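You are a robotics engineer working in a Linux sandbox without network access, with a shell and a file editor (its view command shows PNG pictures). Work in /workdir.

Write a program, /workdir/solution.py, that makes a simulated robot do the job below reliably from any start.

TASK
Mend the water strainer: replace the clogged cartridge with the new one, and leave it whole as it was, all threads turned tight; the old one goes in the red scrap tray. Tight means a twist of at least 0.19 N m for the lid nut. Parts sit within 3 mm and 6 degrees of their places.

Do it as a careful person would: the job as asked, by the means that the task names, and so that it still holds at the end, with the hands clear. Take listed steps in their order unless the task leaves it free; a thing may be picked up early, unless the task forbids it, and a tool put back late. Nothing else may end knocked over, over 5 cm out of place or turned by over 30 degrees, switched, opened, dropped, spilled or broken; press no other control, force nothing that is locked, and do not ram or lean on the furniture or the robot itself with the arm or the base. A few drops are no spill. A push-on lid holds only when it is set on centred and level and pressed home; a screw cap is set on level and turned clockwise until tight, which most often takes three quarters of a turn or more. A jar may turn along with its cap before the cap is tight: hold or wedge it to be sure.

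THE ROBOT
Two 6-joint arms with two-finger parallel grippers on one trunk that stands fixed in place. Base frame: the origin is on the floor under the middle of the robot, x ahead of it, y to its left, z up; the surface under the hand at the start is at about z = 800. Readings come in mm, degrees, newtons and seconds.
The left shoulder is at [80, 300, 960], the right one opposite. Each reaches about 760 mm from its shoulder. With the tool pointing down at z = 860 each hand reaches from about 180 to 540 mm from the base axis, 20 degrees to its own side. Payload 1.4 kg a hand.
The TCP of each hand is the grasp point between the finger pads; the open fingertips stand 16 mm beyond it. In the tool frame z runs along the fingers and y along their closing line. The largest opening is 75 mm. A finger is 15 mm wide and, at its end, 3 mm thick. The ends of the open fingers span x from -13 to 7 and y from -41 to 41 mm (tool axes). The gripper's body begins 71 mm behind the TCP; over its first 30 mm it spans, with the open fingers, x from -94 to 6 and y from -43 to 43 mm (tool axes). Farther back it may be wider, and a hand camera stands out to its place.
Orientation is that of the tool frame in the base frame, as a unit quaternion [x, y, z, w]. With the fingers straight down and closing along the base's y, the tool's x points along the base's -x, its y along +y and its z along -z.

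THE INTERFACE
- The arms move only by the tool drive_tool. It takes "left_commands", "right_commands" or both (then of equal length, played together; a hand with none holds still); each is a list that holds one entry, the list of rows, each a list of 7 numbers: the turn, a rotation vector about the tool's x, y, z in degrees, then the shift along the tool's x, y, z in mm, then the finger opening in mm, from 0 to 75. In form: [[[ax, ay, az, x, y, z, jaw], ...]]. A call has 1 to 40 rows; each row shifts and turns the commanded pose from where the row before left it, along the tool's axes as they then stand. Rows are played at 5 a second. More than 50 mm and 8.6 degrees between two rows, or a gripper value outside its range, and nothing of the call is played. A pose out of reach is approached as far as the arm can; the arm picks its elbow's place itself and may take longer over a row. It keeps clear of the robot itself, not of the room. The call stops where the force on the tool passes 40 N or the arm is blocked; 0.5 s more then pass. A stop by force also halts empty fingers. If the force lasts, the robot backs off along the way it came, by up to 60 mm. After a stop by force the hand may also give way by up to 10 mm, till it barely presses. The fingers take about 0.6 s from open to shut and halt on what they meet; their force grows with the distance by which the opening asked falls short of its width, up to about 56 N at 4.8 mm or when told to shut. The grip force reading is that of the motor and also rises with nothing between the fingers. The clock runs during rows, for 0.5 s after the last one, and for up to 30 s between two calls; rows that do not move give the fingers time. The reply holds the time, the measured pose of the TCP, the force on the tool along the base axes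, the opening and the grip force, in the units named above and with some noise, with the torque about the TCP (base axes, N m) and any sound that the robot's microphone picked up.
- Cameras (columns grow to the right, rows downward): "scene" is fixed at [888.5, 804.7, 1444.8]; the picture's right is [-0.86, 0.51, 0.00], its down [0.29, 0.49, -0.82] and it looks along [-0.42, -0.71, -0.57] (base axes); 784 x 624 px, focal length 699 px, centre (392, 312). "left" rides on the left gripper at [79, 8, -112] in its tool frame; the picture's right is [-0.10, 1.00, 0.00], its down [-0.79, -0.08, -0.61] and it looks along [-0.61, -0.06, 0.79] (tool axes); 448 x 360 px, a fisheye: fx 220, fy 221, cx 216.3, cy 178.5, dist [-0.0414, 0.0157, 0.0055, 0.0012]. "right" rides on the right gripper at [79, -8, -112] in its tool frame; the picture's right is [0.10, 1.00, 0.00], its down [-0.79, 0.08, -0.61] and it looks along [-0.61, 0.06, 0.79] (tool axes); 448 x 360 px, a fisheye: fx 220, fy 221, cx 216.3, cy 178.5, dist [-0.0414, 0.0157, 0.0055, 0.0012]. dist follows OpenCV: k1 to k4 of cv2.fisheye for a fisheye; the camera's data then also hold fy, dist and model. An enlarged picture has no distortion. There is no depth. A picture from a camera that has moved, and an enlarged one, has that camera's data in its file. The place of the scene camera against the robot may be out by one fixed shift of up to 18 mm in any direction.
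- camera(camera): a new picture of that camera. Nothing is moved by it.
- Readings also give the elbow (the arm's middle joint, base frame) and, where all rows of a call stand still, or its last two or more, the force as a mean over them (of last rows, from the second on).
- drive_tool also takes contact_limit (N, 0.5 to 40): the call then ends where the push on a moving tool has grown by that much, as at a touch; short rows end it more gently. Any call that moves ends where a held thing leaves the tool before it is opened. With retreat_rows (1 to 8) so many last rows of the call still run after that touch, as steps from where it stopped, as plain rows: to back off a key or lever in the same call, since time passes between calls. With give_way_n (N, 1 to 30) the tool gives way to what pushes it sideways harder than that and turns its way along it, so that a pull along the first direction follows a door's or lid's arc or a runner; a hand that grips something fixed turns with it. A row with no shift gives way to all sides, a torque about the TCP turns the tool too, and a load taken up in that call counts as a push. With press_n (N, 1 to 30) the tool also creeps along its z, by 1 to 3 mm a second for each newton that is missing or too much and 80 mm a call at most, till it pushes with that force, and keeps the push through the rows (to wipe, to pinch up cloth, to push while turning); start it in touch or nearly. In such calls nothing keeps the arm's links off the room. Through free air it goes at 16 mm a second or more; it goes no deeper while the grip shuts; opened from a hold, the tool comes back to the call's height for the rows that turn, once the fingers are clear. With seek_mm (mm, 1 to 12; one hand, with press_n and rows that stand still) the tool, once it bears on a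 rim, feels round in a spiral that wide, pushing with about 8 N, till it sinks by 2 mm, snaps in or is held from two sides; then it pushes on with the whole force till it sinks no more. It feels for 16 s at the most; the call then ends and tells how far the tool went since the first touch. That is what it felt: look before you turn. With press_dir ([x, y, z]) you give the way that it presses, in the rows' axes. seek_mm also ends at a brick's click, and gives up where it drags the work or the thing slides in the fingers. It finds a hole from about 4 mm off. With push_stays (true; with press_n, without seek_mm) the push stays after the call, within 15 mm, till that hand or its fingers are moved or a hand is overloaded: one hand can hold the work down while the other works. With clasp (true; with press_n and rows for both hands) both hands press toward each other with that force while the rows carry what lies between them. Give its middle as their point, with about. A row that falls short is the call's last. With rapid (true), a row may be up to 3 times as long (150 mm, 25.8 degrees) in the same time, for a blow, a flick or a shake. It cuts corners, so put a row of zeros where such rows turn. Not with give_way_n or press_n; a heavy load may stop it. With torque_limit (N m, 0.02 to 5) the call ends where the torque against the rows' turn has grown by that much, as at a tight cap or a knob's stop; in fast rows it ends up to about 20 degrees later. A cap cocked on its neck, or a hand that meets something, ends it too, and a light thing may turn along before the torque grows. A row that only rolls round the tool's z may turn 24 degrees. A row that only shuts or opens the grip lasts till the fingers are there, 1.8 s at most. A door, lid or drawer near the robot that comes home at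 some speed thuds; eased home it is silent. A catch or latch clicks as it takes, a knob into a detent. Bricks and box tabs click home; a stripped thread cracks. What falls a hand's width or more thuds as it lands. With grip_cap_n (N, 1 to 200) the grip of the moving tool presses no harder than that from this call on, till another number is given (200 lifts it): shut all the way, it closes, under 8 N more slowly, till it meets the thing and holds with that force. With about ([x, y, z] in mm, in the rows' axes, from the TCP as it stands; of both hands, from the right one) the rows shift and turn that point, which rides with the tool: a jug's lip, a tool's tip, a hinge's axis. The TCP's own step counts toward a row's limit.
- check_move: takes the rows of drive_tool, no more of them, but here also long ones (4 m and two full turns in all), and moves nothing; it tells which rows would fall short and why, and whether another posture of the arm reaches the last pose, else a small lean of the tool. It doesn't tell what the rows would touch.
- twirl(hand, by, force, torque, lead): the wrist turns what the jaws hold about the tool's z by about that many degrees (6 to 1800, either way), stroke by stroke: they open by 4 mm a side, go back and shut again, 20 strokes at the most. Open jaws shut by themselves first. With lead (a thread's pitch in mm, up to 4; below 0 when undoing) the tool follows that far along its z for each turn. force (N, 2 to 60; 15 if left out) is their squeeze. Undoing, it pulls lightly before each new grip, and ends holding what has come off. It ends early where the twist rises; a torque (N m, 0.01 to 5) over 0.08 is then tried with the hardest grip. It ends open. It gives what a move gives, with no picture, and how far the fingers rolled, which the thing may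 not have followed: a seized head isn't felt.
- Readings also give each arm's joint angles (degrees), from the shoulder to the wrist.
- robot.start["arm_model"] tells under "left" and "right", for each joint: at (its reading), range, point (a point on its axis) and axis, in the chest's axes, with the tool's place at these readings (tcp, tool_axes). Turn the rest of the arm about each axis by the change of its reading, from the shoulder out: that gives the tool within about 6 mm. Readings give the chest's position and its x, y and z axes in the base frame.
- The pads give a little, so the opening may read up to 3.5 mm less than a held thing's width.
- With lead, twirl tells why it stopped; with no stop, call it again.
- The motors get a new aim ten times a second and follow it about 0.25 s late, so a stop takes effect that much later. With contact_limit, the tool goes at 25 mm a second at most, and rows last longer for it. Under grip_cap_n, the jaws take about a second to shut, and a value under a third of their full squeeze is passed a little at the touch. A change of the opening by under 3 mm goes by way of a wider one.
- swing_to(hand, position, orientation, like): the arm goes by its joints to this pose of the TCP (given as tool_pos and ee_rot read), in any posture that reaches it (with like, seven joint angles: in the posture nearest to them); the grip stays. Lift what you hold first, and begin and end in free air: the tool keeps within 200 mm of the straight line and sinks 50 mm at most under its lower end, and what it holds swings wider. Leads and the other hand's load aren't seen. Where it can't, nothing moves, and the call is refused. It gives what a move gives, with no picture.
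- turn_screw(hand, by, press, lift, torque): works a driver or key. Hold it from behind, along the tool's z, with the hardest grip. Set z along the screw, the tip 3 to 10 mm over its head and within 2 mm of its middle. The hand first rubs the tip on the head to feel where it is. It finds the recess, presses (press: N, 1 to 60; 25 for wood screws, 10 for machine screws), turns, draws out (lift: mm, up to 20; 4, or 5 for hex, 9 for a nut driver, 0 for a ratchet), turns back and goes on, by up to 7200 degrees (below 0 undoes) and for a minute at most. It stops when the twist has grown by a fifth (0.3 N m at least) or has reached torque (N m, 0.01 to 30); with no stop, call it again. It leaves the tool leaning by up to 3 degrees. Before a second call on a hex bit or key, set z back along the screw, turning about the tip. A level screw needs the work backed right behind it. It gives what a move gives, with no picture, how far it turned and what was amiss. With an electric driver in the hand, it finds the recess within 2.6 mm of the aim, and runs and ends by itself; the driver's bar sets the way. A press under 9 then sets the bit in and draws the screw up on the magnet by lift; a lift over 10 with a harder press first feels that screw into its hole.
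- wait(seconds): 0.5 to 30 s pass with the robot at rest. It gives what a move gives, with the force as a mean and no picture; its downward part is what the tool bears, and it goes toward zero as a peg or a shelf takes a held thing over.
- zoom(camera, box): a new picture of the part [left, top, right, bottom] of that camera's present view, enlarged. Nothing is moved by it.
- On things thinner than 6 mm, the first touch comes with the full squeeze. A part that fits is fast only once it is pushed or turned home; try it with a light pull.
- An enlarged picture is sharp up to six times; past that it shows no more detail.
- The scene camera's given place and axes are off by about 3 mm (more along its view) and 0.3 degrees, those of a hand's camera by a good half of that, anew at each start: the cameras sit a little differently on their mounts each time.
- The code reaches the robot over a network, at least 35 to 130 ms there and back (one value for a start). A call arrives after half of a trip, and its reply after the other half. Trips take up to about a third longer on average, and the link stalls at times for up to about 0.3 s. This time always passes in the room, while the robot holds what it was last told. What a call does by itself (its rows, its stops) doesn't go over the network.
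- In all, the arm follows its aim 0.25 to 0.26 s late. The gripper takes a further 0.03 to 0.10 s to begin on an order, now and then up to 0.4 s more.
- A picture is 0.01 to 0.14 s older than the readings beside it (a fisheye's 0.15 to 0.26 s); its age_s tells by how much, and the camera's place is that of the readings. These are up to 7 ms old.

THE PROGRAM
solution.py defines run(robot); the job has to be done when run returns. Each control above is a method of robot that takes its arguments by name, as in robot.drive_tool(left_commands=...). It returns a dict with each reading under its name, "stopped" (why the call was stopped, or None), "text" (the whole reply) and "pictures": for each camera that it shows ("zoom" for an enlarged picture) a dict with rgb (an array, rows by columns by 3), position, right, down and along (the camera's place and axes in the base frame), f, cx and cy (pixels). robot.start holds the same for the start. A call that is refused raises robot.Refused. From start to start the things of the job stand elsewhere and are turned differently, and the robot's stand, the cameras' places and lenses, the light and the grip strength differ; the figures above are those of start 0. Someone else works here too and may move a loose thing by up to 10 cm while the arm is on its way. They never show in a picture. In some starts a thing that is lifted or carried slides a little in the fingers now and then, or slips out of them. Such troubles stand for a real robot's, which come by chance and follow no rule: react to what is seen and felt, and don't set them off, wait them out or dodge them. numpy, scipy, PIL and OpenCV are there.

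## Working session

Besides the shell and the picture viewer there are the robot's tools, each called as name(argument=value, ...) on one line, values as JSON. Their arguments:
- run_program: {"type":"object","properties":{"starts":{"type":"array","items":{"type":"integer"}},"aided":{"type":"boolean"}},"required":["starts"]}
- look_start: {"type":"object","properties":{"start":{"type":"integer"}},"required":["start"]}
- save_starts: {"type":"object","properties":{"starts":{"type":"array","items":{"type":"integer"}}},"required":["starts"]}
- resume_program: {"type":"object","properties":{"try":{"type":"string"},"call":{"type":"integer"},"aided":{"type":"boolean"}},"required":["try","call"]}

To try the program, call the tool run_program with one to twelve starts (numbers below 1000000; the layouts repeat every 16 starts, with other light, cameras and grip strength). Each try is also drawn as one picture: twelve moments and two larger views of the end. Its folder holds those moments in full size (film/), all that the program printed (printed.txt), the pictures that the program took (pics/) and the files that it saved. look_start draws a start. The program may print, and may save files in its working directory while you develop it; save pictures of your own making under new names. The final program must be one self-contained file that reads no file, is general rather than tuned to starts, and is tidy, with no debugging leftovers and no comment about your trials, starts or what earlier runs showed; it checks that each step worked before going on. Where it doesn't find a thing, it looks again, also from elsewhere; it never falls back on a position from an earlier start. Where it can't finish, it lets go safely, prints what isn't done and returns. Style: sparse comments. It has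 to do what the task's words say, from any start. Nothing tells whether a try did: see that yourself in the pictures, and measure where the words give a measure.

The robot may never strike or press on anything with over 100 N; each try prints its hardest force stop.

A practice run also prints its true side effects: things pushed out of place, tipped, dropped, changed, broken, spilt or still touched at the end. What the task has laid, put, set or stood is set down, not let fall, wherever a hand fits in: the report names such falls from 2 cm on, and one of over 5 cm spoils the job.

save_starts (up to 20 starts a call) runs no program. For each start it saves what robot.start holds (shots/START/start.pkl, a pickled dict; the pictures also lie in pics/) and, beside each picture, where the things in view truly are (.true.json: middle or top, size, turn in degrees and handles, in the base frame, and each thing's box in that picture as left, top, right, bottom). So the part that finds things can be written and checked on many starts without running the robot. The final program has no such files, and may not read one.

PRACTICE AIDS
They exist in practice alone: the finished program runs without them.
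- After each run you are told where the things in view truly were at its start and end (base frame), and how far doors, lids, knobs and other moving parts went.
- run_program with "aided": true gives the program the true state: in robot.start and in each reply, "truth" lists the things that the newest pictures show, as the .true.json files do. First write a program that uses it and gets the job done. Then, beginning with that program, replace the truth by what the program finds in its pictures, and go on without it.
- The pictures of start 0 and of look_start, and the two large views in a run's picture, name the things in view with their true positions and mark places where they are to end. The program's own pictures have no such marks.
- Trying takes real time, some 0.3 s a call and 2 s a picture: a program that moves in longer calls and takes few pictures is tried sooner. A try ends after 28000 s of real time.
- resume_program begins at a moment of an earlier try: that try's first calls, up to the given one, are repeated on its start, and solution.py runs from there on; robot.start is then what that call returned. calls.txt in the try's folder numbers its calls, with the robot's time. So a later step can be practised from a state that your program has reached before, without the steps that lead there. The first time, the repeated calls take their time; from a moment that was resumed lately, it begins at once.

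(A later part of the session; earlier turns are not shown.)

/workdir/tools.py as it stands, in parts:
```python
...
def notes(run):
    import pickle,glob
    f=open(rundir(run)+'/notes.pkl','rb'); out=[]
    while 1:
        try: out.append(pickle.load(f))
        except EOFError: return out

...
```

```bash
cd /workdir; cat src/a_geom.py src/c_arm.py src/dev.py src/e_all.py src/e_x6.py
```

```text
import cv2
import numpy as np
from scipy.ndimage import map_coordinates
from scipy.spatial.transform import Rotation

TABLE = 800.0
UP = np.array([0, 0, 1.0])


class Trouble(Exception):
    """A step that could not be done."""


# ---------------------------------------------------------------- geometry

def rot(v):
    return cv2.Rodrigues(np.radians(np.asarray(v, float)))[0]


def rotvec(R):
    return Rotation.from_matrix(R).as_rotvec(degrees=True)


def yawed(angle):
    return rot([0, 0, angle])


def yaw_of(R):
    return np.degrees(np.arctan2(R[1, 0], R[0, 0]))


def tilt_of(R):
    return np.degrees(np.arccos(np.clip(R[2, 2], -1, 1)))


def wrap(angle, period=360):
    return (angle + period / 2) % period - period / 2


def pose(p=(0, 0, 0), R=np.eye(3)):
    T = np.eye(4)
    T[:3, :3], T[:3, 3] = R, p
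    return T


def upright(point, yaw=0):
    """The pose of a thing that stands on the bench below the point."""
    return pose([point[0], point[1], TABLE], yawed(yaw))


def carry(T, points):
    return np.asarray(points, float) @ T[:3, :3].T + T[:3, 3]


def shifted(T, d):
    return pose(T[:3, 3] + d, T[:3, :3])


def raised(T, dz):
    return shifted(T, UP * dz)


def gap(A, B):
    """The shift and turn, in base axes, that take pose A to pose B."""
    return np.r_[B[:3, 3] - A[:3, 3], rotvec(B[:3, :3] @ A[:3, :3].T)]


def line(A, B, step=20.0, turn=6.0):
    d = gap(A, B)
    n = int(max(1, np.ceil(np.linalg.norm(d[:3]) / step), np.ceil(np.linalg.norm(d[3:]) / turn)))
    return [pose(A[:3, 3] + d[:3] * k / n, rot(d[3:] * k / n) @ A[:3, :3]) for k in range(1, n + 1)]


PINCH = np.array([0, 0, 10.0])


def hand_pose(point, yaw, lean):
    """Fingers down at `point`, their tips leaning toward the heading `yaw`."""
    R = yawed(yaw) @ rot([0, -lean, 0]) @ np.diag([-1.0, 1, -1])
    return pose(np.asarray(point, float) - R @ PINCH, R)


inv = np.linalg.inv


class Chain:
    """The six moving joints of one arm."""
    MOVING = [0, 1, 3, 4, 5, 6]

    def __init__(self, start, side):
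        model = start['arm_model'][side]
        chest = pose(start['chest position'], np.array(start['chest axes']).T)
        self.q0 = np.array(model['at'])[self.MOVING]
        self.low, self.high = np.array(model['range'])[self.MOVING].T
        self.points = carry(chest, np.array(model['point'])[self.MOVING])
        axes = np.array(model['axis'])[self.MOVING] @ chest[:3, :3].T
        self.axes = axes / np.linalg.norm(axes, axis=1)[:, None]
        tool = Rotation.from_matrix(chest[:3, :3] @ np.array(model['tool_axes']).T).as_matrix()
        self.tool = pose(carry(chest, model['tcp']), tool)

    def forward(self, q, jacobian=False):
        R, t, axes, points = np.eye(3), np.zeros(3), [], []
        for axis, point, angle in zip(self.axes, self.points, q - self.q0):
            axes.append(R @ axis)
            points.append(R @ point + t)
            R = R @ rot(axis * angle)
            t = points[-1] - R @ point
        T = pose(t, R) @ self.tool
        if not jacobian:
            return T
        return T, np.vstack([np.radians(np.cross(axes, T[:3, 3] - points)).T, np.transpose(axes)])

    def inverse(self, T, q):
        for _ in range(30):
            now, J = self.forward(q, True)
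            e = gap(now, T)
            if np.abs(e).max() < .01:
                return q
            d = np.linalg.solve(J.T @ J + 1e-3 * np.eye(6), J.T @ e)
            q = q + d * min(1, 25 / np.abs(d).max())
            q[2] = max(q[2], 13.0)
        return None


# ---------------------------------------------------------------- one arm

FRICTION = np.array([.3, 1.1, 1.05, .85, .55, .65])
PLAY = np.array([.16, .05, .05, .09, .14, .07])
HEAVY = np.array([0, 1, 1, 0, 0, 0], bool)
ELBOW_UP = np.array([0, 35, 70, 65, 90, 0.0])


class Arm:
    """Moves a hand to true poses, allowing for the joints' friction, play and offsets."""

    def __init__(self, robot, side):
        self.robot, self.side = robot, side
        self.chain = Chain(robot.start, side)
        self.shoulder = self.chain.points[0]
        self.bias, self.slack, self.mount = np.zeros(6), np.zeros(6), np.zeros(3)
        self.lag = {1: FRICTION.copy(), -1: -FRICTION}
        self.q = self.chain.q0.copy()
        self.take(robot.start)
        self.aim, self.anchor, self.command, self.in_step = self.q.copy(), self.q.copy(), self.read, True
        self.sag, self.sightings = 0, []
        self.jaw = min(self.width, 75.0)
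        self.lens = View(robot.start['pictures'][side], inv(self.read))
        self.camera_error(robot.start['pictures'][side])

    def take(self, reply):
        def get(name):
            return reply[f'{self.side}_{name}']
        self.reply = reply
        self.read = pose(get('tool_pos'), Rotation.from_quat(get('ee_rot')).as_matrix())
        joints = np.array(get('joint angles'))[Chain.MOVING]
        q = self.chain.inverse(self.read, joints)
        q = joints if q is None else q
        self.slack = np.clip(self.slack + q - self.q, -PLAY, PLAY)
        self.q, self.width = q, get('grip_width')
        self.force = np.array(reply.get(f'{self.side}_mean force', get('ft_force')))
        self.torque = np.array(get('ft_torque'))

    @property
    def T(self):
        return self.chain.forward(self.q + self.bias - self.slack)

    @property
    def pinch(self):
        return carry(self.T, PINCH)

    @property
    def frame(self):
        """The hand's pose as its camera has it."""
        return self.T @ pose(self.mount)

    def levers(self, point, q=None):
        """How a point riding on the hand shifts and turns for a degree of each joint."""
        T, J = self.chain.forward((self.q if q is None else q) + self.bias, True)
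        return np.vstack([J[:3] + np.radians(np.cross(J[3:].T, point - T[:3, 3])).T, J[3:]])

    def heading(self, point):
        return np.degrees(np.arctan2(point[1] - self.shoulder[1], point[0] - self.shoulder[0]))

    def angle(self, T):
        """How far a hand at this pose is turned from the arm's heading."""
        return wrap(yaw_of(T) + 180 - self.heading(carry(T, PINCH)))

    def joints_for(self, T, seed=None):
        """The readings at which the hand truly has this pose, or None."""
        if seed is None:
            heading, seed = self.heading(T[:3, 3]), ELBOW_UP.copy()
            seed[[0, 5]] = np.array([heading, wrap(heading + 180 - yaw_of(T))]) * np.sign(self.chain.axes[0][2])
        q = self.chain.inverse(T, seed + self.bias)
        return None if q is None else q - self.bias

    def room(self, q):
        """Degrees left to the nearest limit."""
        if q is None:
            return -99.0
        return min((q - self.chain.low).min(), (self.chain.high - q).min(), (q[2] - 20) / 2)

    def within_reach(self, T, room=6):
        """The pose, drawn toward the shoulder as far as is needed to keep the elbow bent."""
        inward = -2 * yawed(self.heading(T[:3, 3]))[:, 0]
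        for k in range(80):
            if self.room(self.joints_for(shifted(T, k * inward))) > room:
                return shifted(T, k * inward)
        raise Trouble('a pose is out of reach')

    def route(self, path):
        qs = [self.q]
        for T in path:
            qs.append(self.joints_for(T, qs[-1]))
            if self.room(qs[-1]) < -2:
                raise Trouble('a pose is out of reach')
        return qs[1:]

    def lead(self, q, way=np.zeros(6)):
        """The aim that brings the joints to q when they move this way; an idle shoulder and elbow keep their place."""
        lag = np.select([way > 0, way < 0], [self.lag[1], self.lag[-1]], (self.lag[1] + self.lag[-1]) / 2)
        aim = np.where(HEAVY & (way == 0), self.anchor, q) + lag + self.droop(q)
        return np.clip(aim, self.chain.low + .3, self.chain.high - .3)

    def droop(self, q):
        return self.sag * self.levers(carry(self.chain.forward(q + self.bias), PINCH), q)[2] if self.sag else 0

    def play(self, aims, still=0, jaw=None, **options):
        """Sends the aims as rows, rounded here so that the commanded pose stays known, and then rows that stand still."""
        self.jaw = self.jaw if jaw is None else jaw
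        rows, command = [], self.command
        for aim in aims:
            for T in line(command, self.chain.forward(aim), 45, 25 if options.get('rapid') else 8.4):
                step = inv(command) @ T
                turn, shift = rotvec(step[:3, :3]).round(2), step[:3, 3].round(1)
                rows.append([*turn, *shift])
                command = command @ pose(shift, rot(turn))
        rows = [[float(v) for v in (*row, self.jaw)] for row in rows + [[0] * 6] * still]
        in_step, self.in_step = self.in_step, False
        t0, q0 = NOW[0], self.q  # DEV
        for k in range(0, len(rows), 40):
            self.take(self.robot.drive_tool(**{f'{self.side}_commands': [rows[k:k + 40]]}, **options))
            if self.reply['stopped'] or 'out of reach' in self.reply['text']:
                log('STOP', self.reply['stopped'], self.reply['text'][:300], self.reply['text'][-300:])  # DEV
                self.aim, self.anchor, self.command = self.q.copy(), self.q.copy(), self.read
                raise Trouble('a move was stopped')
        self.aim, self.command, self.in_step = aims[-1], command, in_step
        note(self, q0, aims, t0, options)  # DEV
        if NOW[0] - t0 > len(rows) * .2 + 2.2: log('   SLOW', len(rows), '%.1f' % (NOW[0] - t0), self.q)  # DEV

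    def drive(self, qs, still=3, learn=True, **options):
        """Runs through these joint readings, each aim leading by the friction of its joint."""
        way, run, last, aims = np.zeros(6), np.zeros(6), self.q.copy(), []
        for q in qs:
            moved = np.abs(q - last) > .2
            new = np.where(moved, np.sign(q - last), way)
            run = np.where(new == way, run, 0) + np.abs(q - last) * moved
            way, last = new, np.where(moved, q, last)
            aims.append(self.lead(q + way * PLAY, way))
        self.play(aims, still, **options)
        self.anchor = np.where(way == 0, self.anchor, self.q)
        self.slack = np.where(run > 1.2, way * PLAY, self.slack)
        if learn and still > 1:
            for s in (1, -1):
                k = (way == s) & (run > 1.2)
                self.lag[s][k] += .3 * np.clip(self.aim - self.q - self.droop(self.q) - self.lag[s], -.8, .8)[k]

    def move(self, *poses, step=20.0, **options):
        path = [self.T]
        for T in poses:
            path += line(path[-1], T, step)
        self.drive(self.route(path[1:]), **options)

    def swivel(self, path, press=0, draw=0, **options):
        """Turns the hand about a pinch point with the wrist; the shoulder may press, or draw up toward the end."""
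        q, qs, free = self.q.copy(), [], [0, 3, 4, 5]
        kept = np.eye(6)[[0, 1, 3, 5]]
        kept[2, 3:] = yawed(self.heading(self.pinch))[:, 0]
        up = np.eye(6)[1] / self.levers(self.pinch)[2, 1]
        for k, T in enumerate(path):
            q += up * draw / 8 * (k >= len(path) - 8)
            for _ in range(3):
                now = self.chain.forward(q + self.bias)
                point = carry(now, PINCH)
                error = np.r_[carry(T, PINCH) - point, gap(now, T)[3:]]
                q[free] += np.linalg.solve(kept @ self.levers(point, q)[:, free], kept @ error)
            qs.append(q - up * press)
        self.drive(qs, **options)

    def dip(self, depth, tries=4):
        """Lowers the hand on a known arc by the shoulder alone, pushing a little harder while it falls short."""
        down = -np.eye(6)[1] / self.levers(self.pinch)[2, 1]
        goal, way = self.pinch[2] - depth, np.sign(depth)
        for k in range(tries):
            left = self.pinch[2] - goal + way * 3 * k
            self.drive([self.q + down * left * f for f in np.linspace(0, 1, int(abs(left) / 3) + 2)[1:]], learn=False)
            if way * (self.pinch[2] - goal) < 1.8:
                return

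    def nudge(self, point, error):
        """Shifts a point on the hand by a small (x, y) or (x, y, turn) with the wrist alone."""
        n, before = len(error), self.q
        d = np.zeros(6)
        d[3:3 + n] = np.linalg.solve(self.levers(point)[[0, 1, 5][:n], 3:3 + n], error)
        way = np.sign(d) * (np.abs(d) > [9, 9, 9, .05, .05, .2])
        d = np.where(way == 0, 0, d + way * PLAY - self.slack)
        push = self.lead(before + d, way)
        self.play([push] * 4 + [self.lead(before + d)])
        for s in (1, -1):
            stuck = s * (self.q - before) < np.minimum(.2, .4 * np.abs(d))
            change = np.where(stuck, s * .25, .4 * (before + d - self.q))
            self.lag[s] = np.clip(self.lag[s] + change * (way == s), s * FRICTION - .8, s * FRICTION + .8)
        log('   nudge', d[3:] * 10, (self.q - before) * 10, self.lag[1][3:] * 10, self.lag[-1][3:] * 10)  # DEV

    def rest(self, jaw=None, rows=1):
        """Stops pushing: the aim goes to where the arm is."""
        self.play([self.lead(self.q)], rows - 1, jaw)

    def resync(self):
        """After a stop the commanded pose is unknown; a swing to the present pose sets it anew."""
        q, read = self.q, self.read
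        self.take(self.robot.swing_to(hand=self.side, position=read[:3, 3].tolist(),
                                      orientation=Rotation.from_matrix(read[:3, :3]).as_quat().tolist(),
                                      like=self.reply[f'{self.side}_joint angles']))
        self.aim, self.anchor, self.command, self.in_step = q, self.q.copy(), read, True

    def camera_error(self, data):
        """The part of the camera's given place that does not ride with the hand, fitted over all its pictures."""
        self.sightings.append(np.c_[np.eye(3), self.read[:3, :3], data['position'] - self.read[:3, 3]])
        rows = np.vstack(self.sightings)
        weights = np.ones(len(rows))
        for _ in range(3):
            A = np.vstack([rows * weights[:, None], .2 * np.eye(3, 7)])
            x = np.linalg.lstsq(A[:, :6], A[:, 6], rcond=None)[0]
            weights = 1 / np.hypot(1, (rows[:, :6] @ x - rows[:, 6]) / .4)
        if np.abs(rows[-3:, :6] @ x - rows[-3:, 6]).max() > .7: log('   MOVING', rows[-3:, :6] @ x - rows[-3:, 6], x)  # DEV
        return x[:3]

    def look(self, points=None):
        """A picture from the hand, enlarged on the points if any are given."""
        if points is not None:
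            u = self.lens.project(carry(inv(self.T), points))
            h, w = self.lens.mask.shape
            half = np.clip(np.ptp(u, axis=0).max() / 2 + 4, 32, 115)
            x, y = np.clip((u.min(0) + u.max(0)) / 2, [half + 40, half], [w - 40 - half, h - half])
            box = [int(v) for v in (x - half, y - half, x + half, y + half)]
            data = self.robot.zoom(camera=self.side, box=box)['pictures']['zoom']
        else:
            data = self.robot.camera(camera=self.side)['pictures'][self.side]
        view = View(data, self.frame @ inv(self.read) @ pose(-self.camera_error(data)))
        view.cover_fingers(self.T, self.width)
        return view


class Whereabouts:
    """Kalman filter for each arm's joint offsets and camera mount, and the strainer's x, y and heading."""

    def __init__(self, arms):
        self.arms, self.x = arms, np.array([420, 0, -90.0])
        self.P = np.diag([0] * 6 + [1.2] * 3 + [0] * 6 + [1.2] * 3 + [200, 200, 90.0]) ** 2
        for k, arm in enumerate(arms):
            spread = inv(arm.chain.forward(ELBOW_UP, True)[1]) @ np.diag([6, 6, 4, 3, 3, 3.0])
            self.P[9 * k:9 * k + 6, 9 * k:9 * k + 6] = spread @ spread.T

    @property
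    def T(self):
        return pose([*self.x[:2], TABLE], yawed(self.x[2]))

    def loosen(self, mm):
        self.P[18:, 18:] += np.diag([mm, mm, .7 * mm]) ** 2

    def update(self, arm, fit):
        """Takes in the strainer's pose as a picture from this arm gave it."""
        k = 9 * self.arms.index(arm)
        in_hand = inv(arm.frame) @ fit.T
        self.P[k:k + 6, k:k + 6] += np.diag([.1, .07, .07, .1, .1, .1]) ** 2
        prior, shift = np.r_[np.concatenate([np.r_[a.bias, a.mount] for a in self.arms]), self.x], np.zeros(21)
        for step in range(5):
            seen = arm.frame @ in_hand
            H = np.zeros((6, 21))
            H[:, k:k + 6] = -arm.levers(seen[:3, 3])
            H[:3, k + 6:k + 9] = -arm.T[:3, :3]
            H[[0, 1, 5], [18, 19, 20]] = 1
            weight = inv(H @ self.P @ H.T + fit.spread + .01 * np.eye(6))
            off = np.r_[seen[:3, 3] - self.T[:3, 3], rotvec(seen[:3, :3] @ yawed(-yaw_of(seen)))[:2],
                        wrap(yaw_of(seen) - self.x[2])] + H @ shift
            if step == 0 and off @ weight @ off > 30:
                log('   gate', off, off @ weight @ off)  # DEV
                self.loosen(np.abs(off[[0, 1, 5]]).max() * 2)
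                self.P[k:k + 6, k:k + 6] += np.eye(6) * (np.abs(off[2:5]).max() / 5) ** 2
                continue
            gain = self.P @ H.T @ weight
            shift = gain @ off
            first, second = self.arms
            first.bias, first.mount, second.bias, second.mount, self.x = np.split(prior + shift, [6, 9, 15, 18])
        self.P -= gain @ H @ self.P

# ---- development hooks
import pickle, os, time
np.set_printoptions(linewidth=200, suppress=True, precision=1)
_out = open('out.txt', 'w', buffering=1); _n = [0]; CALLS = [0]; TRUTH = {}; NOW = [0]
def log(*a): print('[%d|%.0f]' % (CALLS[0], NOW[0]), *a, file=_out)
def shot(tag, view, *fits):
    im = view.rgb.copy()
    cs, _ = cv2.findContours(view.mask, cv2.RETR_LIST, cv2.CHAIN_APPROX_SIMPLE); cv2.drawContours(im, cs, -1, (0, 255, 255), 1)
    for f in fits:
        for u, h in zip(f.u, f.hits):
            if np.abs(u).max() < 3000: cv2.circle(im, (int(u[0] * 16 - 8), int(u[1] * 16 - 8)), 9, (0, 255, 0) if h > .4 else (255, 0, 0), -1, cv2.LINE_AA, 4)
    cv2.putText(im, '%d %s ' % (CALLS[0], tag) + ' '.join('%.2f' % f.score for f in fits), (5, 18), 0, .6, (255, 255, 0), 2)
    os.makedirs('dbg', exist_ok=True); _n[0] += 1
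    cv2.imwrite('dbg/%03d_%d_%s.jpg' % (_n[0], CALLS[0], tag), im[..., ::-1], [cv2.IMWRITE_JPEG_QUALITY, 92])
    d = {k: v for k, v in view.__dict__.items() if k != 'layers'}
    pickle.dump((d, [f.T for f in fits], dict(TRUTH)), open('dbg/%03d_%d_%s.pkl' % (_n[0], CALLS[0], tag), 'wb'))
class Spy:
    def __init__(s, robot): s._r = robot; s.start = robot.start; s.Refused = robot.Refused; s.note(robot.start)
    def note(s, r):
        NOW[0] = r.get('t', NOW[0])
        if 'truth' in r:
            nuts = [o for o in r['truth'] if o['name'] == 'lid nut']
            TRUTH.update({o['name']: o for o in r['truth']}); TRUTH['nuts'] = nuts
    def __getattr__(s, name):
        def call(**k):
            r = getattr(s._r, name)(**k); CALLS[0] += 1; s.note(r)
            for l in r.get('text', '').split('\n'):
                if any(w in l for w in ('sound', 'thud', 'crack', 'click')): log('SOUND', l[:150])
            return r
        return call
def tr(*names):
    out = []
    for n in names:
        for o in (TRUTH.get('nuts', []) if n == 'nuts' else [TRUTH[k] for k in TRUTH if n in k and k != 'nuts' and 'centre' in TRUTH[k]]):
            out.append('%s %s y%d t%d' % (o['name'][-8:], [int(v) for v in o['centre']], o.get('yaw', 0), o.get('tilt', 0)))
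    return ' | '.join(out)
import traceback
def tb(): return ' < '.join('%s:%d' % (f.name, f.lineno) for f in traceback.extract_tb(__import__('sys').exc_info()[2])[:0:-1])
def nut_truth(job, nut):
    c = job.seat(nut)[:3, 3]; n = TRUTH.get('nuts')
    if not n: return ''
    o = min(n, key=lambda o: np.hypot(*(o['centre'][:2] - c[:2]))); return '%s y%d t%d' % ([int(v) for v in o['centre']], o['yaw'], o['tilt'])
def barepic(job, bare, T, part):
    im = np.dstack([bare * 120] * 3).astype(np.uint8)
    im[distance_from(job.strainer.T, (100, 26)) <= 0] = (0, 200, 255)
    for o in job.parts:
        if o.T is not None: im[distance_from(o.T, o.size) <= 0] = (255, 255, 255)
    im[distance_from(T, part.size) <= 0] = (0, 255, 0)
    os.makedirs('dbg', exist_ok=True); _n[0] += 1; cv2.imwrite('dbg/%03d_%d_map.jpg' % (_n[0], CALLS[0]), im[::-1, ::-1])
_notes = open('notes.pkl', 'wb')
def note(arm, q0, aims, t0, options):
    who = [f.name for f in traceback.extract_stack()[-6:-2]]
    pickle.dump(dict(call=CALLS[0], t0=t0, t=NOW[0], side=arm.side, q0=q0, aims=np.array(aims), q=arm.q, force=arm.force, torque=arm.torque, width=arm.width, jaw=arm.jaw, options=options, who=who, up=arm.lag[1].copy(), down=arm.lag[-1].copy(), joints=arm.reply[arm.side + '_joint angles'], read=arm.read), _notes); _notes.flush()
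def dev_steps(job, steps): return steps

def dev_steps(job, steps):
    job.forced = False
    plain = job.examine
    FAKE = os.environ.get('FAKE')
    def examine(part, T, reach, tilts):
        if FAKE and part is not job.tray and part.T is not None:
            f = Fit(T, .9, None); f.tilt = part.tilt if job.forced else {5: 0, 16: 0, 106: 90}.get(part.tilt, part.tilt); return f
        return plain(part, T, reach, [part.tilt] if job.forced else tilts)
    job.examine = examine
    if FAKE: job.holds = lambda part: True; job.check_hold = lambda: None
    def state(part): return tr('new c') if part is job.new else tr('nuts')
    def once(f):
        def g():
            if not done: done.append(1); f()
        done = []
        return g
    def tumble(part, n):
        def f():
            job.find(part); job.forced = True; part.lay(360)
            try:
                for k in range(n + 2):
                    if part.tilt <= 360 - 90 * n: break
                    job.pick(part, ()); job.park(); part.lay(round(part.tilt / 90) * 90)
                    job.find(part); log('TUMBLED', part.tilt, state(part))
            finally:
                job.forced = False; part.upset = True
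                if not job.held:
                    if FAKE and part.tilt == 270: part.T = part.T @ pose(R=yawed(180))
                    part.lay(360 - part.tilt if FAKE else 0)
        return once(f)
    def drop(part, where, lean):
        def f():
            job.fetch(part, job.stations(part)); arm = job.arm
            p = where(); job.travel(hand_pose(p, arm.heading(p), lean)); arm.rest(60, 3); arm.rest(rows=5)
            raise Trouble('let fall')
        return once(f)
    def restore(part):
        def f():
            job.fetch(part, job.stations(part)); job.park(); job.find(part); log('RESTORED', part.tilt, state(part))
        return f
    def free(part, z):
        def f():
            T = job.free_spot(part, job.arm, job.bare); return T[:3, 3] + UP * z
        return f
    nut, new = job.nuts[0], job.new
    out = steps[:2] + [('tumble new', tumble(new, 1)), ('restore new', restore(new)), steps[2],
            ('tumble nut', tumble(nut, 2)), ('restore nut', restore(nut))]
    if not FAKE:
        out += [('drop nut on lid', drop(nut, lambda: job.on_strainer(36, 85), 10)), ('restore nut', restore(nut)),
            ('drop new', drop(new, free(new, 95), 55)), ('restore new', restore(new))]
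    return out
```

```bash
cd /workdir; cat src/b_vision.py
```

```text
# ---------------------------------------------------------------- pictures

LIGHT, BRASS, RED, BLUE, BROWN = range(5)
CELL = 2.5
GRID = np.dstack(np.meshgrid(np.arange(150, 660, CELL), np.arange(-640, 520, CELL), indexing='ij'))


class View:
    """One picture with its camera; `fix` takes the read frame to the estimated true one."""

    def __init__(self, data, fix=np.eye(4)):
        self.rgb = data['rgb']
        self.eye = carry(fix, data['position'])
        self.axes = np.array([data['right'], data['down'], data['along']]) @ fix[:3, :3].T
        self.f = np.array([data['f'], data.get('fy', data['f'])])
        self.centre = np.array([data['cx'], data['cy']])
        self.dist = data.get('dist')
        self.mask = np.zeros(self.rgb.shape[:2], np.uint8)
        r, g, b = np.moveaxis(cv2.GaussianBlur(self.rgb.astype(np.float32), (0, 0), .7), -1, 0)
        total = r + g + b + 45
        hue = (g - b) / np.maximum(r - b, 1)
        brown = np.clip(1.6 - np.abs(hue - .39) / .13, 0, 1) * np.clip(((r - b) / total - .04) / .06, 0, 1)
        self.layers = [np.log(total), 3 * (r + .5 * g - 1.5 * b) / total,
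                       1.5 * (2 * r - g - b) / total, 3 * (b - r) / total, .6 * brown]

    def project(self, points):
        c = (np.asarray(points, float) - self.eye) @ self.axes.T
        if self.dist is None:
            return self.centre + self.f * c[..., :2] / np.maximum(c[..., 2:], 1)
        r = np.linalg.norm(c[..., :2], axis=-1, keepdims=True) + 1e-9
        t = np.arctan2(r, c[..., 2:])
        t = t * (1 + sum(k * t ** (2 * i + 2) for i, k in enumerate(self.dist)))
        return self.centre + self.f * c[..., :2] * t / r

    def scale(self, points):
        """Pixels to a millimetre at these points."""
        d = np.asarray(points) - self.eye
        return self.f[0] / np.maximum(d @ self.axes[2] if self.dist is None else np.linalg.norm(d, axis=-1), 30)

    def shows(self, u):
        h, w = self.mask.shape
        x, y = np.clip(u[..., 0], 0, w - 1).astype(int), np.clip(u[..., 1], 0, h - 1).astype(int)
        inside = self.dist is None or np.linalg.norm(u - self.centre, axis=-1) < .93 * self.f[0]
        return (x > 2) & (y > 2) & (x < w - 3) & (y < h - 3) & inside & (self.mask[y, x] == 0)

    def cover(self, points):
        u = np.clip(self.project(points), -5e3, 5e3)
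        cv2.fillConvexPoly(self.mask, cv2.convexHull(np.int32(u)), 1)

    def cover_fingers(self, T, jaw):
        sections = [(17, (-7, 5), (-1.5, 4)), (-20, (-25, 8), (-1.5, 14)), (-60, (-70, 9), (-1.5, 34))]
        for s in (-1, 1):
            self.cover(carry(T, [[x, s * (jaw / 2 + y), z] for z, xs, ys in sections for x in xs for y in ys]))
        self.cover(carry(T, [[x, y, z] for x in (-90, -40, 8) for y in (-72, -36, 0, 36, 72) for z in (-62, -150)]))

    def plan(self, height):
        """The colour layers laid out over the bench at this height, and which cells are in sight."""
        u = self.project(np.dstack([GRID, np.full(GRID.shape[:2], TABLE + height)]))
        return [sample(layer, u) for layer in self.layers], self.shows(u)

    def colour(self, points):
        u = self.project(points)
        u = u[self.shows(u)]
        return np.array([np.median(sample(layer, u)) if len(u) else np.nan for layer in self.layers])


def sample(layer, u):
    return map_coordinates(layer, [u[..., 1] - .5, u[..., 0] - .5], order=1, mode='nearest')


# ---------------------------------------------------------------- shapes and their edges
# A solid is an upright prism: middle x, y, half sizes, corner radius, foot and top.

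def disc(x, r, z0, z1):
    return (x, 0, r, r, r, z0, z1)


def outline(solid, z, step):
    x, y, hx, hy, r = solid[:5]
    points, normals = [], []
    for k, (sx, sy) in enumerate([(1, 1), (-1, 1), (-1, -1), (1, -1)]):
        corner = np.array([x + sx * (hx - r), y + sy * (hy - r)])
        n = max(2, int(r * np.pi / 2 / step))
        a = (k + (np.arange(n) + .5) / n) * np.pi / 2
        normals.append(np.c_[np.cos(a), np.sin(a)])
        points.append(corner + r * normals[-1])
        out = np.array([np.cos((k + 1) * np.pi / 2), np.sin((k + 1) * np.pi / 2)])
        length = 2 * ((hy if k % 2 else hx) - r)
        n = int(length / step)
        normals.append(np.tile(out, (n, 1)))
        points.append(corner + r * out + np.outer((np.arange(n) + .5) / max(n, 1) * length, [-out[1], out[0]]))
    points, normals = np.vstack(points), np.vstack(normals)
    return np.c_[points, np.full(len(points), z)], np.c_[normals, np.zeros(len(points))]


def hidden(points, eye, solids):
    d = eye - points
    d /= np.linalg.norm(d, axis=1)[:, None]
    Q = points[:, None] + d[:, None] * np.r_[1:12:1.0, 12:110:2.5][None, :, None]
    out = np.zeros(len(points), bool)
    for x, y, hx, hy, r, z0, z1 in solids:
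        ax = np.maximum(np.abs(Q[..., 0] - x) - hx + r, 0)
        ay = np.maximum(np.abs(Q[..., 1] - y) - hy + r, 0)
        out |= ((np.hypot(ax, ay) < r - .05) & (Q[..., 2] > z0 + .05) & (Q[..., 2] < z1 - .05)).any(1)
    return out


class Edges:
    """Edge samples seen from `eye`: place, way out, way along, colour layer, and whether the inside is higher."""

    def __init__(self, eye, solids):
        self.eye, self.solids, self.rows = eye, list(solids), []

    def add(self, points, out, along, layer, sign):
        n = len(points)
        self.rows.append(np.c_[points, np.broadcast_to(out, (n, 3)), np.broadcast_to(along, (n, 3)),
                               np.full(n, layer), np.full(n, sign)])

    def rim(self, solid, z, layer, sign, side='all', out=None, step=2.0):
        P, N = outline(solid, z, step)
        facing = ((self.eye - P) * N).sum(1) / np.linalg.norm(self.eye - P, axis=1)
        k = {'all': facing > -2, 'near': facing > .06, 'far': facing < -.02}[side]
        self.add(P[k], N[k] if out is None else out, np.cross(UP, N[k]), layer, sign)

    def flanks(self, solid, layer, sign, step=2.0):
        P, N = outline(solid, solid[5], .3 if solid[2] < 30 else 1)
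        facing = ((self.eye - P) * N).sum(1)
        z = np.arange(solid[5] + step / 2, solid[6], step)
        for i in np.nonzero(facing * np.roll(facing, -1) < 0)[0]:
            self.add(np.c_[np.tile(P[i, :2], (len(z), 1)), z], N[i], UP, layer, sign)

    def end(self, solid, way, layer, sign, step=2.0):
        """The part of the outline that the solid's top (way 1) or foot (way -1) makes."""
        z = solid[6] if way > 0 else solid[5]
        if (self.eye[2] - z) * way > 0:
            self.rim(solid, z, layer, sign, 'far', step=step)
        else:
            self.rim(solid, z, layer, sign, 'near', way * UP, step)

    def silhouette(self, solid, layer, sign, step=2.0):
        for way in (1, -1):
            self.end(solid, way, layer, sign, step)
        self.flanks(solid, layer, sign, step)

    def visible(self):
        E = np.vstack(self.rows)
        return E[~hidden(E[:, :3] + .15 * E[:, 3:6], self.eye, self.solids)]


STUD_X, STUD_TOP, WELL_FLOOR, BODY_TOP, LID_TOP = 56.0, 61.0, 8.0, 42.0, 50.0
BODY = (0, 0, 70, 25.9, 6, .6, BODY_TOP)
BARBS = [(s * 85, 0, 16, 10, 1, 11, 31) for s in (-1, 1)]


def lid_solids(z):
    return [(0, 0, 70, 26.1, 6, z, z + 7.8), disc(0, 22, z + 7.8, z + 24)]


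def knurl(x, z):
    return disc(x, 12.2, z + 5.1, z + 15.05)


def strainer_shape(lid, tight, loose):
    """The body, with the lid if it is on and tight nuts at these x; loose nuts only hide what is behind them."""
    def edges(eye):
        e = Edges(eye, [BODY] + BARBS + [disc(x, 13.5, 54, 72) for x in loose])
        e.rim(BODY, BODY[5], BRASS, 1, 'near', -UP)
        e.flanks(BODY, BRASS, 1)
        if lid:
            e.solids += lid_solids(BODY_TOP)
            e.rim(BODY, BODY_TOP - .1, BRASS, 1, 'near', UP)
            e.rim(e.solids[-2], e.solids[-2][6], LIGHT, 1)
        else:
            e.solids += [disc(0, 16.5, BODY_TOP, 59)]
            e.rim(BODY, BODY_TOP - .2, BRASS, 1, 'far')
            e.rim(BODY, BODY_TOP - .3, LIGHT, 1, 'near')
            for s in (-1, 1):
                e.flanks(disc(s * STUD_X, 2.95, 50, 59), BRASS, -1, 1)
        for x in tight:
            e.solids.append(knurl(x, LID_TOP))
            e.silhouette(e.solids[-1], LIGHT, -1, 1.5)
        return e.visible()
    return edges


def lid_shape(eye):
    e = Edges(eye, lid_solids(0))
    e.rim(e.solids[0], 7.8, LIGHT, 1)
    for s in (-1, 1):
        e.rim(disc(s * STUD_X, 3.7, 0, 8), 7.9, LIGHT, -1, step=.7)
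    e.flanks(e.solids[1], LIGHT, 0)
    return e.visible()


def nut_shape(eye):
    slope = (eye[2] - 10.5) / np.hypot(*eye[:2])
    way = 1 if slope > 0 else -1
    grip, neck = knurl(0, .45 - .45 * way), disc(0, 6, 0, 5)
    e = Edges(eye, [grip, neck])
    e.silhouette(grip, LIGHT, -1, 1)
    if abs(slope) > .25:
        e.rim(grip, 10.5 + 4.55 * way, LIGHT, 1, 'near', step=1)
        e.rim(disc(0, 11.2, 0, 16), 10.5 + 5.5 * way, LIGHT, -1, 'near', step=1)
    if abs(slope) > .5:
        e.rim(disc(0, 3.2, 0, 16), 15.06 if way > 0 else -.05, LIGHT, -1, step=.6)
    else:
        e.end(neck, -1, LIGHT, -1, .6)
        e.flanks(neck, LIGHT, -1, .6)
    return e.visible()


def new_shape(eye):
    ring, pleats, cap = disc(0, 15.9, .6, 3), disc(0, 15.45, 3, 47), disc(0, 15.9, 47, 49.7)
    e = Edges(eye, [pleats, cap])
    e.end(cap, 1, LIGHT, 1, .8)
    e.flanks(pleats, LIGHT, 0, 1.5)
    e.rim(disc(0, 15.3, 3, 47) if eye[2] > 3 else ring, 3.7, BLUE, -1, 'near', -UP, 1.5)
    e.end(ring, -1, BLUE, 1, 1.5)
    return e.visible()


def old_shape(eye):
    e = Edges(eye, [disc(0, 15.6, .5, 49.7)])
    e.silhouette(e.solids[0], BROWN, 1, 1.2)
    return e.visible()


def tray_shape(eye):
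    e = Edges(eye, [(0, 0, 60, 60, 9, .5, 29.5)])
    e.silhouette(e.solids[0], RED, 1)
    return e.visible()


def posed(shape, T):
    """The shape set at the pose T."""
    def edges(eye):
        E = shape(carry(inv(T), eye))
        return np.c_[carry(T, E[:, :3]), E[:, 3:6] @ T[:3, :3].T, E[:, 6:9] @ T[:3, :3].T, E[:, 9:]]
    return edges


def corners(T, size, margin=0):
    hx, hy = size[0] + margin, size[1] + margin
    return carry(T, [[x, y, z] for x in (-hx, hx) for y in (-hy, hy) for z in (0, size[2])])


# ---------------------------------------------------------------- fitting a shape to a picture

def in_picture(view, E, T):
    P = carry(T, E[:, :3])
    u = view.project(P)
    along = view.project(P + .1 * E[:, 6:9] @ T[:3, :3].T) - u
    n = np.c_[along[:, 1], -along[:, 0]] / (np.linalg.norm(along, axis=1)[:, None] + 1e-9)
    out = view.project(P + .1 * E[:, 3:6] @ T[:3, :3].T) - u
    return P, u, n * np.sign((out * n).sum(1))[:, None]


def signed(values, sign):
    """Edge response with the expected polarity; sign 0 takes either."""
    return np.where(sign == 0, np.abs(values), values * sign)


def candidates(view, shape, T, reach, turns=(0,), lifts=(0,), step=2.5, keep=3):
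    """The best poses on a grid round T, by the agreement of edge directions."""
    blur = max(1.0, .6 * step * view.scale(T[:3, 3]))
    fields = []
    for layer in view.layers:
        gy, gx = np.gradient(layer)
        fields.append(cv2.GaussianBlur(np.dstack([gx, gy]) / (np.hypot(gx, gy) + .05)[..., None], (0, 0), blur) * blur)
    fields = np.array(fields)
    h, w = view.mask.shape
    g = step * np.arange(-int(reach / step), int(reach / step) + 1)
    shifts = np.array([[x, y, 0] for x in g for y in g])
    found = []
    for turn in turns:
        turned = pose(T[:3, 3], yawed(turn) @ T[:3, :3])
        E = shape(carry(inv(turned), view.eye))
        E = E[::1 + len(E) // 200]
        for dz in lifts:
            P, _, n = in_picture(view, E, raised(turned, dz))
            U = view.project(P[None] + shifts[:, None])
            G = fields[E[:, 9].astype(int), np.clip(U[..., 1], 0, h - 1).astype(int), np.clip(U[..., 0], 0, w - 1).astype(int)]
            score = (np.clip(signed(-(G * n).sum(-1), E[:, 10]), -.3, .8) * view.shows(U)).mean(1)
            found += [(score[i], shifted(turned, shifts[i] + UP * dz)) for i in np.argsort(-score)[:keep]]
    return [T for _, T in sorted(found, key=lambda f: -f[0])[:keep]]


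class Fit:
    def __init__(self, T, score, spread):
        self.T, self.score, self.spread = T, score, spread


def refine(view, shape, T, prior, sigma, widths=(3, 2, 1.5, 1, .7, .5, .4, .4)):
    """Pulls the shape's edges onto the picture's; sigma says how far it may stray from the prior."""
    stiffness = 1 / np.array(sigma, float) ** 2
    for k, width in enumerate(widths):
        if k % 3 == 0:
            E = shape(carry(inv(T), view.eye))
        P, u, n = in_picture(view, E, T)
        px = view.scale(P)
        w = np.maximum(width * px, 1.2)
        offsets = np.linspace(-2, 2, 33) * w[:, None]
        U = u[:, None] + offsets[..., None] * n[:, None]
        g = np.zeros(offsets.shape)
        for layer in set(E[:, 9].astype(int)):
            m = E[:, 9] == layer
            half = .75 * n[m, None]
            g[m] = sample(view.layers[layer], U[m] - half) - sample(view.layers[layer], U[m] + half)
        g = np.maximum(signed(g, E[:, 10:11]), 0)
        best = np.arange(len(g)), (g ** 2 * np.exp(-.5 * (offsets / w[:, None]) ** 2)).argmax(1)
        peak = g ** 3 * (np.abs(offsets - offsets[best][:, None]) <= np.maximum(1.5, w / 4)[:, None]) + 1e-12
        d = (peak * offsets).sum(1) / peak.sum(1)
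        shown = view.shows(u)
        trust = shown * g[best] ** 2 / (g[best] ** 2 + .06 ** 2)
        moves = [np.broadcast_to(a, P.shape) for a in np.eye(3)] + [np.radians(np.cross(a, P - T[:3, 3])) for a in np.eye(3)]
        J = np.array([((view.project(P + .1 * m) - u) * n).sum(1) * 10 for m in moves]).T
        pull, x = gap(T, prior), np.zeros(6)
        for _ in range(4):
            weight = trust / (1 + ((d - J @ x) / (.6 * w)) ** 2) / (3 * w) ** 2
            spread = inv(J.T @ (J * weight[:, None]) + np.diag(stiffness))
            x = spread @ (J.T @ (weight * d) + stiffness * pull)
        T = pose(T[:3, 3] + x[:3], rot(x[3:]) @ T[:3, :3])
    hits = trust * np.exp(-.5 * ((d - J @ x) / np.maximum(.5 * px, 1)) ** 2)
    fit = Fit(T, hits.sum() / max(shown.sum(), .4 * len(shown), 1), spread)
    fit.__dict__.update(u=u, hits=hits, res=(d - J @ x) / px, E=E, J=J, px=px, n=n, P=P, weight=weight)  # DEV
    return fit


def locate(view, shape, T, sigma, reach, turns=(0,), lifts=(0,), step=2.5):
    starts = candidates(view, shape, T, reach, turns, lifts, step) + [T]
    return max((refine(view, shape, S, T, sigma) for S in starts), key=lambda fit: fit.score)


# ---------------------------------------------------------------- searching the bench

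def patches(mask, least):
    """Middles of the mask's connected patches of at least so many square millimetres, largest first."""
    mask = cv2.morphologyEx(mask.astype(np.uint8), cv2.MORPH_CLOSE, np.ones((5, 5)))
    n, labels = cv2.connectedComponents(mask)
    cells = sorted((GRID[labels == k] for k in range(1, n)), key=len, reverse=True)
    return [c.mean(0) for c in cells if len(c) * CELL ** 2 >= least]


def brass_patches(view):
    layers, shown = view.plan(22)
    return patches(shown & (layers[BRASS] > .45) & (layers[RED] < .75 * layers[BRASS]), 500)


def red_patches(view):
    layers, shown = view.plan(20)
    return patches(shown & (layers[RED] > .75) & (layers[RED] > .8 * layers[BRASS]), 3000)


def round_tops(view, last, height, radius, layer, sign, keep=6):
    """Places where a level disc of this radius stands out at this height; the best and those near `last` first."""
    layers, shown = view.plan(height)
    slopes = np.gradient(cv2.GaussianBlur(layers[layer], (0, 0), .7))
    n = int(radius / CELL) + 3
    d = np.mgrid[-n:n + 1, -n:n + 1] * CELL
    r = np.hypot(*d) + 1e-6
    ring = np.exp(-.5 * ((r - radius) / 2.0) ** 2)
    score = sum(cv2.filter2D(g * shown / (np.hypot(*slopes) + .06), -1, -sign * ring * way / r / ring.sum())
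                for g, way in zip(slopes, d))
    peaks = (score == cv2.dilate(score, np.ones((11, 11)))) & (score > .15)
    way = 0 if last is None else np.clip(distance_from(last, (0, 0), GRID[peaks]), 50, 250)
    return list(GRID[peaks][np.argsort(.0015 * way - score[peaks])][:keep])


def bare_bench(view):
    """Cells that show the bench's own dark blue."""
    layers, shown = view.plan(0)
    light, blue = (cv2.medianBlur(layers[k], 5) for k in (LIGHT, BLUE))
    bench = shown & (blue > .15) & (np.abs(GRID[..., 0] - 400) < 150)
    if bench.sum() < 500:
        return np.zeros_like(shown)
    return shown & (blue > .5 * np.median(blue[bench])) & (light < np.median(light[bench]) + .6)


def near_edge(bare):
    """The row of cells at which the bench begins."""
    rows = bare.sum(1)
    return np.argmax(rows > .4 * rows.max())


def in_the_way(view, cells):
    """Those of the cells that show a thing, which has sharp edges, rather than the bench or its sheen."""
    layers, shown = view.plan(0)
    square = np.ones((5, 5))
    light, blue = (cv2.morphologyEx(cv2.medianBlur(layers[k], 3), cv2.MORPH_GRADIENT, square[:3, :3]) for k in (LIGHT, BLUE))
    edged = cv2.dilate(np.uint8(cells & shown & ((light > .45) | (blue > .25))), square)
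    return cv2.morphologyEx(edged & (cells & shown & ~bare_bench(view)), cv2.MORPH_OPEN, square[:4, :4]) > 0


def at_cells(layer, points):
    """The values that a map of the bench has under these points."""
    cells = np.clip((points - GRID[0, 0]) / CELL, 0, np.array(layer.shape) - 1).astype(int)
    return layer[cells[..., 0], cells[..., 1]]


def distance_from(T, size, points=GRID):
    """How far points on the bench lie from a thing's footprint."""
    return np.linalg.norm(np.maximum(np.abs((points - T[:2, 3]) @ yawed(yaw_of(T))[:2, :2]) - size[:2], 0), axis=-1)


def nut_guesses(view, last, level):
    return [raised(upright(p), level) for p in round_tops(view, last, level + 15, 12, LIGHT, -1)]


def cartridge_guesses(layer):
    def guesses(view, last, level):
        standing = round_tops(view, last, level + 50.5, 16, layer, 1, 4)
        lying = round_tops(view, last, level + 16, 19, layer, 1, 0 if last is None else 4)
        return [raised(upright(p), level) for p in standing + lying]
    return guesses


def tray_guesses(view, last, level):
    return [upright(p) for p in red_patches(view)]


def lid_guesses(view, last, level):
    T = upright(last[:3, 3], yaw_of(last))
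    if not level:
        return candidates(view, lid_shape, T, 125, range(-90, 90, 12), step=5)
    tilts = [(0, 0, 0), (20, 0, 0), (-20, 0, 0), (0, 15, 0), (0, -15, 0)]
    fits = [locate(view, lid_shape, raised(T, level) @ pose(R=rot(tilt)), (40, 40, 20, 12, 12, 20), 52, range(-30, 31, 10),
                   (-18, 0, 18), 4) for tilt in tilts]
    return [fit.T for fit in sorted(fits, key=lambda fit: -fit.score)[:2]]
```

```bash
cd /workdir; ls runs | tail -30; cat tools.py; cat t17.py; cat twist.py; cat t33.py
```

```text
022_start26
022_start3
022_start30
022_start9
023_start10
023_start12
023_start14
023_start3
023_start4
023_start9
024_start35
024_start37
024_start38
024_start39
024_start40
024_start42
024_start43
024_start45
024_start46
024_start47
024_start49
024_start50
025_start48
025_start51
025_start52
025_start53
025_start58
025_start60
025_start61
025_start62
import json,pickle,numpy as np,cv2
def truth(i):
    d={}
    for c in ['scene','left','right']:
        for o in json.load(open(f'/workdir/shots/{i}/pics/000_{c}.true.json'))['things']:
            d[json.dumps({a:b for a,b in o.items() if a!='box'})]=o
    return list(d.values())
def start(i): return pickle.load(open(f'/workdir/shots/{i}/start.pkl','rb'))
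def save(p,rgb): cv2.imwrite(p,np.ascontiguousarray(rgb[...,::-1]))
def tile(ims,n):
    h=max(i.shape[0] for i in ims);w=max(i.shape[1] for i in ims)
    r=(len(ims)+n-1)//n
    o=np.zeros((r*h,n*w,3),np.uint8)
    for k,i in enumerate(ims):
        if i.ndim==2:i=np.dstack([i]*3)
        o[k//n*h:k//n*h+i.shape[0],k%n*w:k%n*w+i.shape[1]]=i
    return o
import glob
def load(run,pat):
    import lib
    out=[]
    for f in sorted(sum([glob.glob(rundir(run)+'/dbg/'+p+'.pkl') for p in pat.split(',')],[])):
        d,Ts,tr=pickle.load(open(f,'rb'))
        v=lib.View(dict(rgb=d['rgb'],position=d['eye'],right=d['axes'][0],down=d['axes'][1],along=d['axes'][2],f=d['f'][0],fy=d['f'][1],cx=d['centre'][0],cy=d['centre'][1],dist=d['dist']))
        v.mask=d['mask']; v.name=f.split('/')[-1][4:-4]; v.Ts=Ts; v.truth=tr; v.extra=d; out.append(v)
    return out
def rect(v,T,r,px=400,grid=1):
    import lib
    g=(np.mgrid[0:px,0:px].transpose(1,2,0)[...,::-1]+.5)/px*2*r-r
    u=(v.project(lib.carry(T,np.dstack([g,np.zeros((px,px))])))-.5).astype(np.float32)
    im=cv2.remap(v.rgb,u[...,0],u[...,1],cv2.INTER_CUBIC)
    for k in np.arange(-int(r/grid),int(r/grid)+1)*grid:
        c=int((k+r)/2/r*px); L=8 if round(k/grid)%5==0 else 3
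        cv2.line(im,(c,px//2-L),(c,px//2+L),(0,255,255),1); cv2.line(im,(px//2-L,c),(px//2+L,c),(0,255,255),1)
    return im
def draw(v,*fits,tag=''):
    im=v.rgb.copy()
    for f in fits:
        for u,h in zip(f.u,f.hits):
            if np.abs(u).max()<3000: cv2.circle(im,(int(u[0]*16-8),int(u[1]*16-8)),9,(0,255,0) if h>.4 else (255,0,0),-1,cv2.LINE_AA,4)
    cv2.putText(im,tag+' '+' '.join('%.2f'%f.score for f in fits),(5,18),0,.6,(255,255,0),2)
    return im
def notes(run):
    import pickle,glob
    f=open(rundir(run)+'/notes.pkl','rb'); out=[]
    while 1:
        try: out.append(pickle.load(f))
        except EOFError: return out

def rundir(run):
    if run.startswith('/'): return run
    return sorted(glob.glob('/workdir/runs/'+run.rstrip('/')+'*'),key=len)[0]
import sys,numpy as np
from tools import notes
np.set_printoptions(linewidth=220,suppress=True,precision=2)
a,b=int(sys.argv[2]),int(sys.argv[3])
for n in notes(sys.argv[1]):
    if a<=n['call']<=b: print(n['call'],n['who'][-2:],'q',n['q'][1:4],'dq',n['q']-n['q0'],'aim-q',(n['aims'][-1]-n['q'])[:4],'F',n['force'],'up',n['up'][1:3].round(1),'dn',n['down'][1:3].round(1))
import re,glob,sys
for d in sorted(glob.glob('/workdir/runs/%s_*'%sys.argv[1])):
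    t=open(d+'/out.txt').read(); out=[]
    for sec in re.split(r'===== ',t):
        if sec.startswith('screw on'):
            L=[l for l in sec.split('\n') if ' stroke ' in l]
            tq=[float(re.findall(r'\[([^\]]*)\]',l)[3].split()[-1]) for l in L]
            if len(tq)>7: out.append('idle %.0f last %s'%(sorted(tq[:7])[3],[int(v) for v in tq[-5:]]))
    print(d[-8:],out)
import sys,glob,os,importlib.util,re,time
os.makedirs('/tmp/w',exist_ok=True); os.chdir('/tmp/w'); sys.path.insert(0,'/workdir')
from tools import start,truth,tile,save
spec=importlib.util.spec_from_file_location('sol','/workdir/solution.py'); S=importlib.util.module_from_spec(spec); spec.loader.exec_module(S)
globals().update({k:v for k,v in S.__dict__.items() if not k.startswith('__') and k not in('start','truth')})
S.barepic=lambda *a:None
class R: pass
ims=[]
for s in range(16):
    r=R(); r.start=start(s); job=Job(r); tr={o['name']:o for o in truth(s)+truth(s+16)}; tr.setdefault('scrap tray',dict(centre=[405,155],yaw=-90))
    P=lambda n: upright(tr[n]['centre'],tr[n]['yaw'])
    job.tray.T=P('scrap tray'); job.new.T=P('new cartridge'); job.strainer.x=np.r_[tr['strainer body']['centre'][:2],tr['strainer body']['yaw']]
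    edge=275 if s in (1,3,6,7,11,15) else 225
    job.bare=(GRID[...,0]>edge)&(distance_from(P('spares board'),(103,90))>0)&(distance_from(job.strainer.T,(100,34))>0)&(distance_from(job.tray.T,(64,64))>0)&(GRID[...,0]<520)
    for p in (job.lid,*job.nuts):
        arm=job.choose(p,job.stations(p))[0]; p.T=job.free_spot(p,arm,job.bare)
    nut=len(sys.argv)>1; part=job.nuts[1] if nut else job.new
    room=job.skyline(part); out=np.dstack([np.uint8(np.clip(170-2*(room-810),0,255))]*3); res=[]
    for arm,col,dx in ((job.right,(255,0,0),1),(job.left,(0,120,255),-1)):
        job.arm=arm; part.lay(108 if nut else 18); ok=[]
        def ts(part,clear):
            allowed=clear>part.size[1]+12
            for p in GRID[::6,::6][allowed[::6,::6]]:
                h=arm.heading(p)
                put=[t for t in range(-110,111,10) if job.can_lean(hand_pose([*p,800+part.pinch],h+t,TIP-QUARTER),room)]
                get=[t for t in range(-80,81,20) if job.can_lean(hand_pose([*p,800+(12 if nut else 16)],h+t,TIP),room)]
                c=((p-GRID[0,0])/CELL).astype(int); ok.append((len(put),len(get),min(map(abs,put),default=999)))
                if put: out[c[0]-2:c[0]+1,c[1]+dx-1:c[1]+dx+2]=col
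                if get: out[c[0]+1:c[0]+3,c[1]+dx-1:c[1]+dx+2]=(255,255,0) if dx>0 else (0,255,120)
        job.turning_spot=ts; job.free_spot(part,arm,job.bare); res.append((len(ok),sum(o[0]>0 for o in ok),sum(o[1]>0 for o in ok),min([o[2] for o in ok],default=0)))
    print(s,res); out=out[::-1,::-1][40:,40:].copy(); cv2.putText(out,str(s),(5,18),0,.6,(255,255,0),2); ims.append(np.pad(out,((3,3),(3,3),(0,0)),constant_values=200))
save('/workdir/v/a.png',tile(ims,3))
```

```bash
cd /workdir; cat > t34.py <<'E'
import glob,numpy as np,collections
from tools import notes
np.set_printoptions(linewidth=220,suppress=True,precision=1)
D=collections.defaultdict(list)
for d in sorted(glob.glob('runs/02[2-4]_*')):
    try: N=notes('/workdir/'+d)
    except Exception as e: continue
    for n in N:
        w=[x for x in n['who'] if x not in('play','drive','note')]
        D['/'.join(w[-2:])].append((n['force'][2],np.linalg.norm(n['force']),n['q'][2],d[-11:],n['call']))
for k,v in sorted(D.items()):
    a=np.array([x[:3] for x in v]); m=max(v,key=lambda x:x[0])
    print('%-28s'%k,len(v),'Fz',np.percentile(a[:,0],[0,5,50,95,99,100]),'|F|',np.percentile(a[:,1],[50,99,100]),'elbow',np.percentile(a[:,2],[0,100]),m[3:])
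E
python3 t34.py; ls runs/024_start35; head -c 1500 runs/024_start35/calls.txt
```

```text
dbghead: cannot open 'runs/024_start35/calls.txt' for reading: No such file or directory
```

```bash
cd /workdir; for d in runs/02[2-5]_*; do echo $d $(ls $d | tr '\n' ' ') $(ls $d/dbg 2>/dev/null| wc -l); done; du -sh runs; df -h /workdir | tail -1
```

```text
runs/022_start11 dbg 0
runs/022_start12 dbg 0
runs/022_start13 dbg 0
runs/022_start16 dbg 0
runs/022_start18 dbg 0
runs/022_start20 dbg 0
runs/022_start22 dbg 0
runs/022_start23 dbg 0
runs/022_start26 dbg 0
runs/022_start3 dbg 0
runs/022_start30 dbg 0
runs/022_start9 dbg 0
runs/023_start10 dbg 0
runs/023_start12 dbg 0
runs/023_start14 dbg film 0
runs/023_start3 dbg 0
runs/023_start4 dbg 0
runs/023_start9 dbg 0
runs/024_start35 dbg 0
runs/024_start37 dbg 0
runs/024_start38 dbg 0
runs/024_start39 dbg 0
runs/024_start40 dbg 0
runs/024_start42 dbg 0
runs/024_start43 dbg 0
runs/024_start45 dbg 0
runs/024_start46 dbg 0
runs/024_start47 dbg 0
runs/024_start49 dbg 0
runs/024_start50 dbg 0
runs/025_start48 calls.txt dbg film film.png notes.pkl out.txt pics printed.txt solution.py 231
runs/025_start51 calls.txt dbg film film.png notes.pkl out.txt pics printed.txt solution.py 339
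runs/025_start52 calls.txt dbg film film.png notes.pkl out.txt pics printed.txt solution.py 1021
runs/025_start53 calls.txt dbg film film.png notes.pkl out.txt pics printed.txt solution.py 823
runs/025_start58 calls.txt dbg film film.png notes.pkl out.txt pics printed.txt solution.py 396
runs/025_start60 calls.txt dbg film film.png notes.pkl out.txt pics printed.txt solution.py 328
runs/025_start61 calls.txt dbg film film.png notes.pkl out.txt pics printed.txt solution.py 1365
runs/025_start62 calls.txt dbg film film.png notes.pkl out.txt pics printed.txt solution.py 223
4.2G	runs
/dev/vda        252G  5.9G   76G   8% /
```

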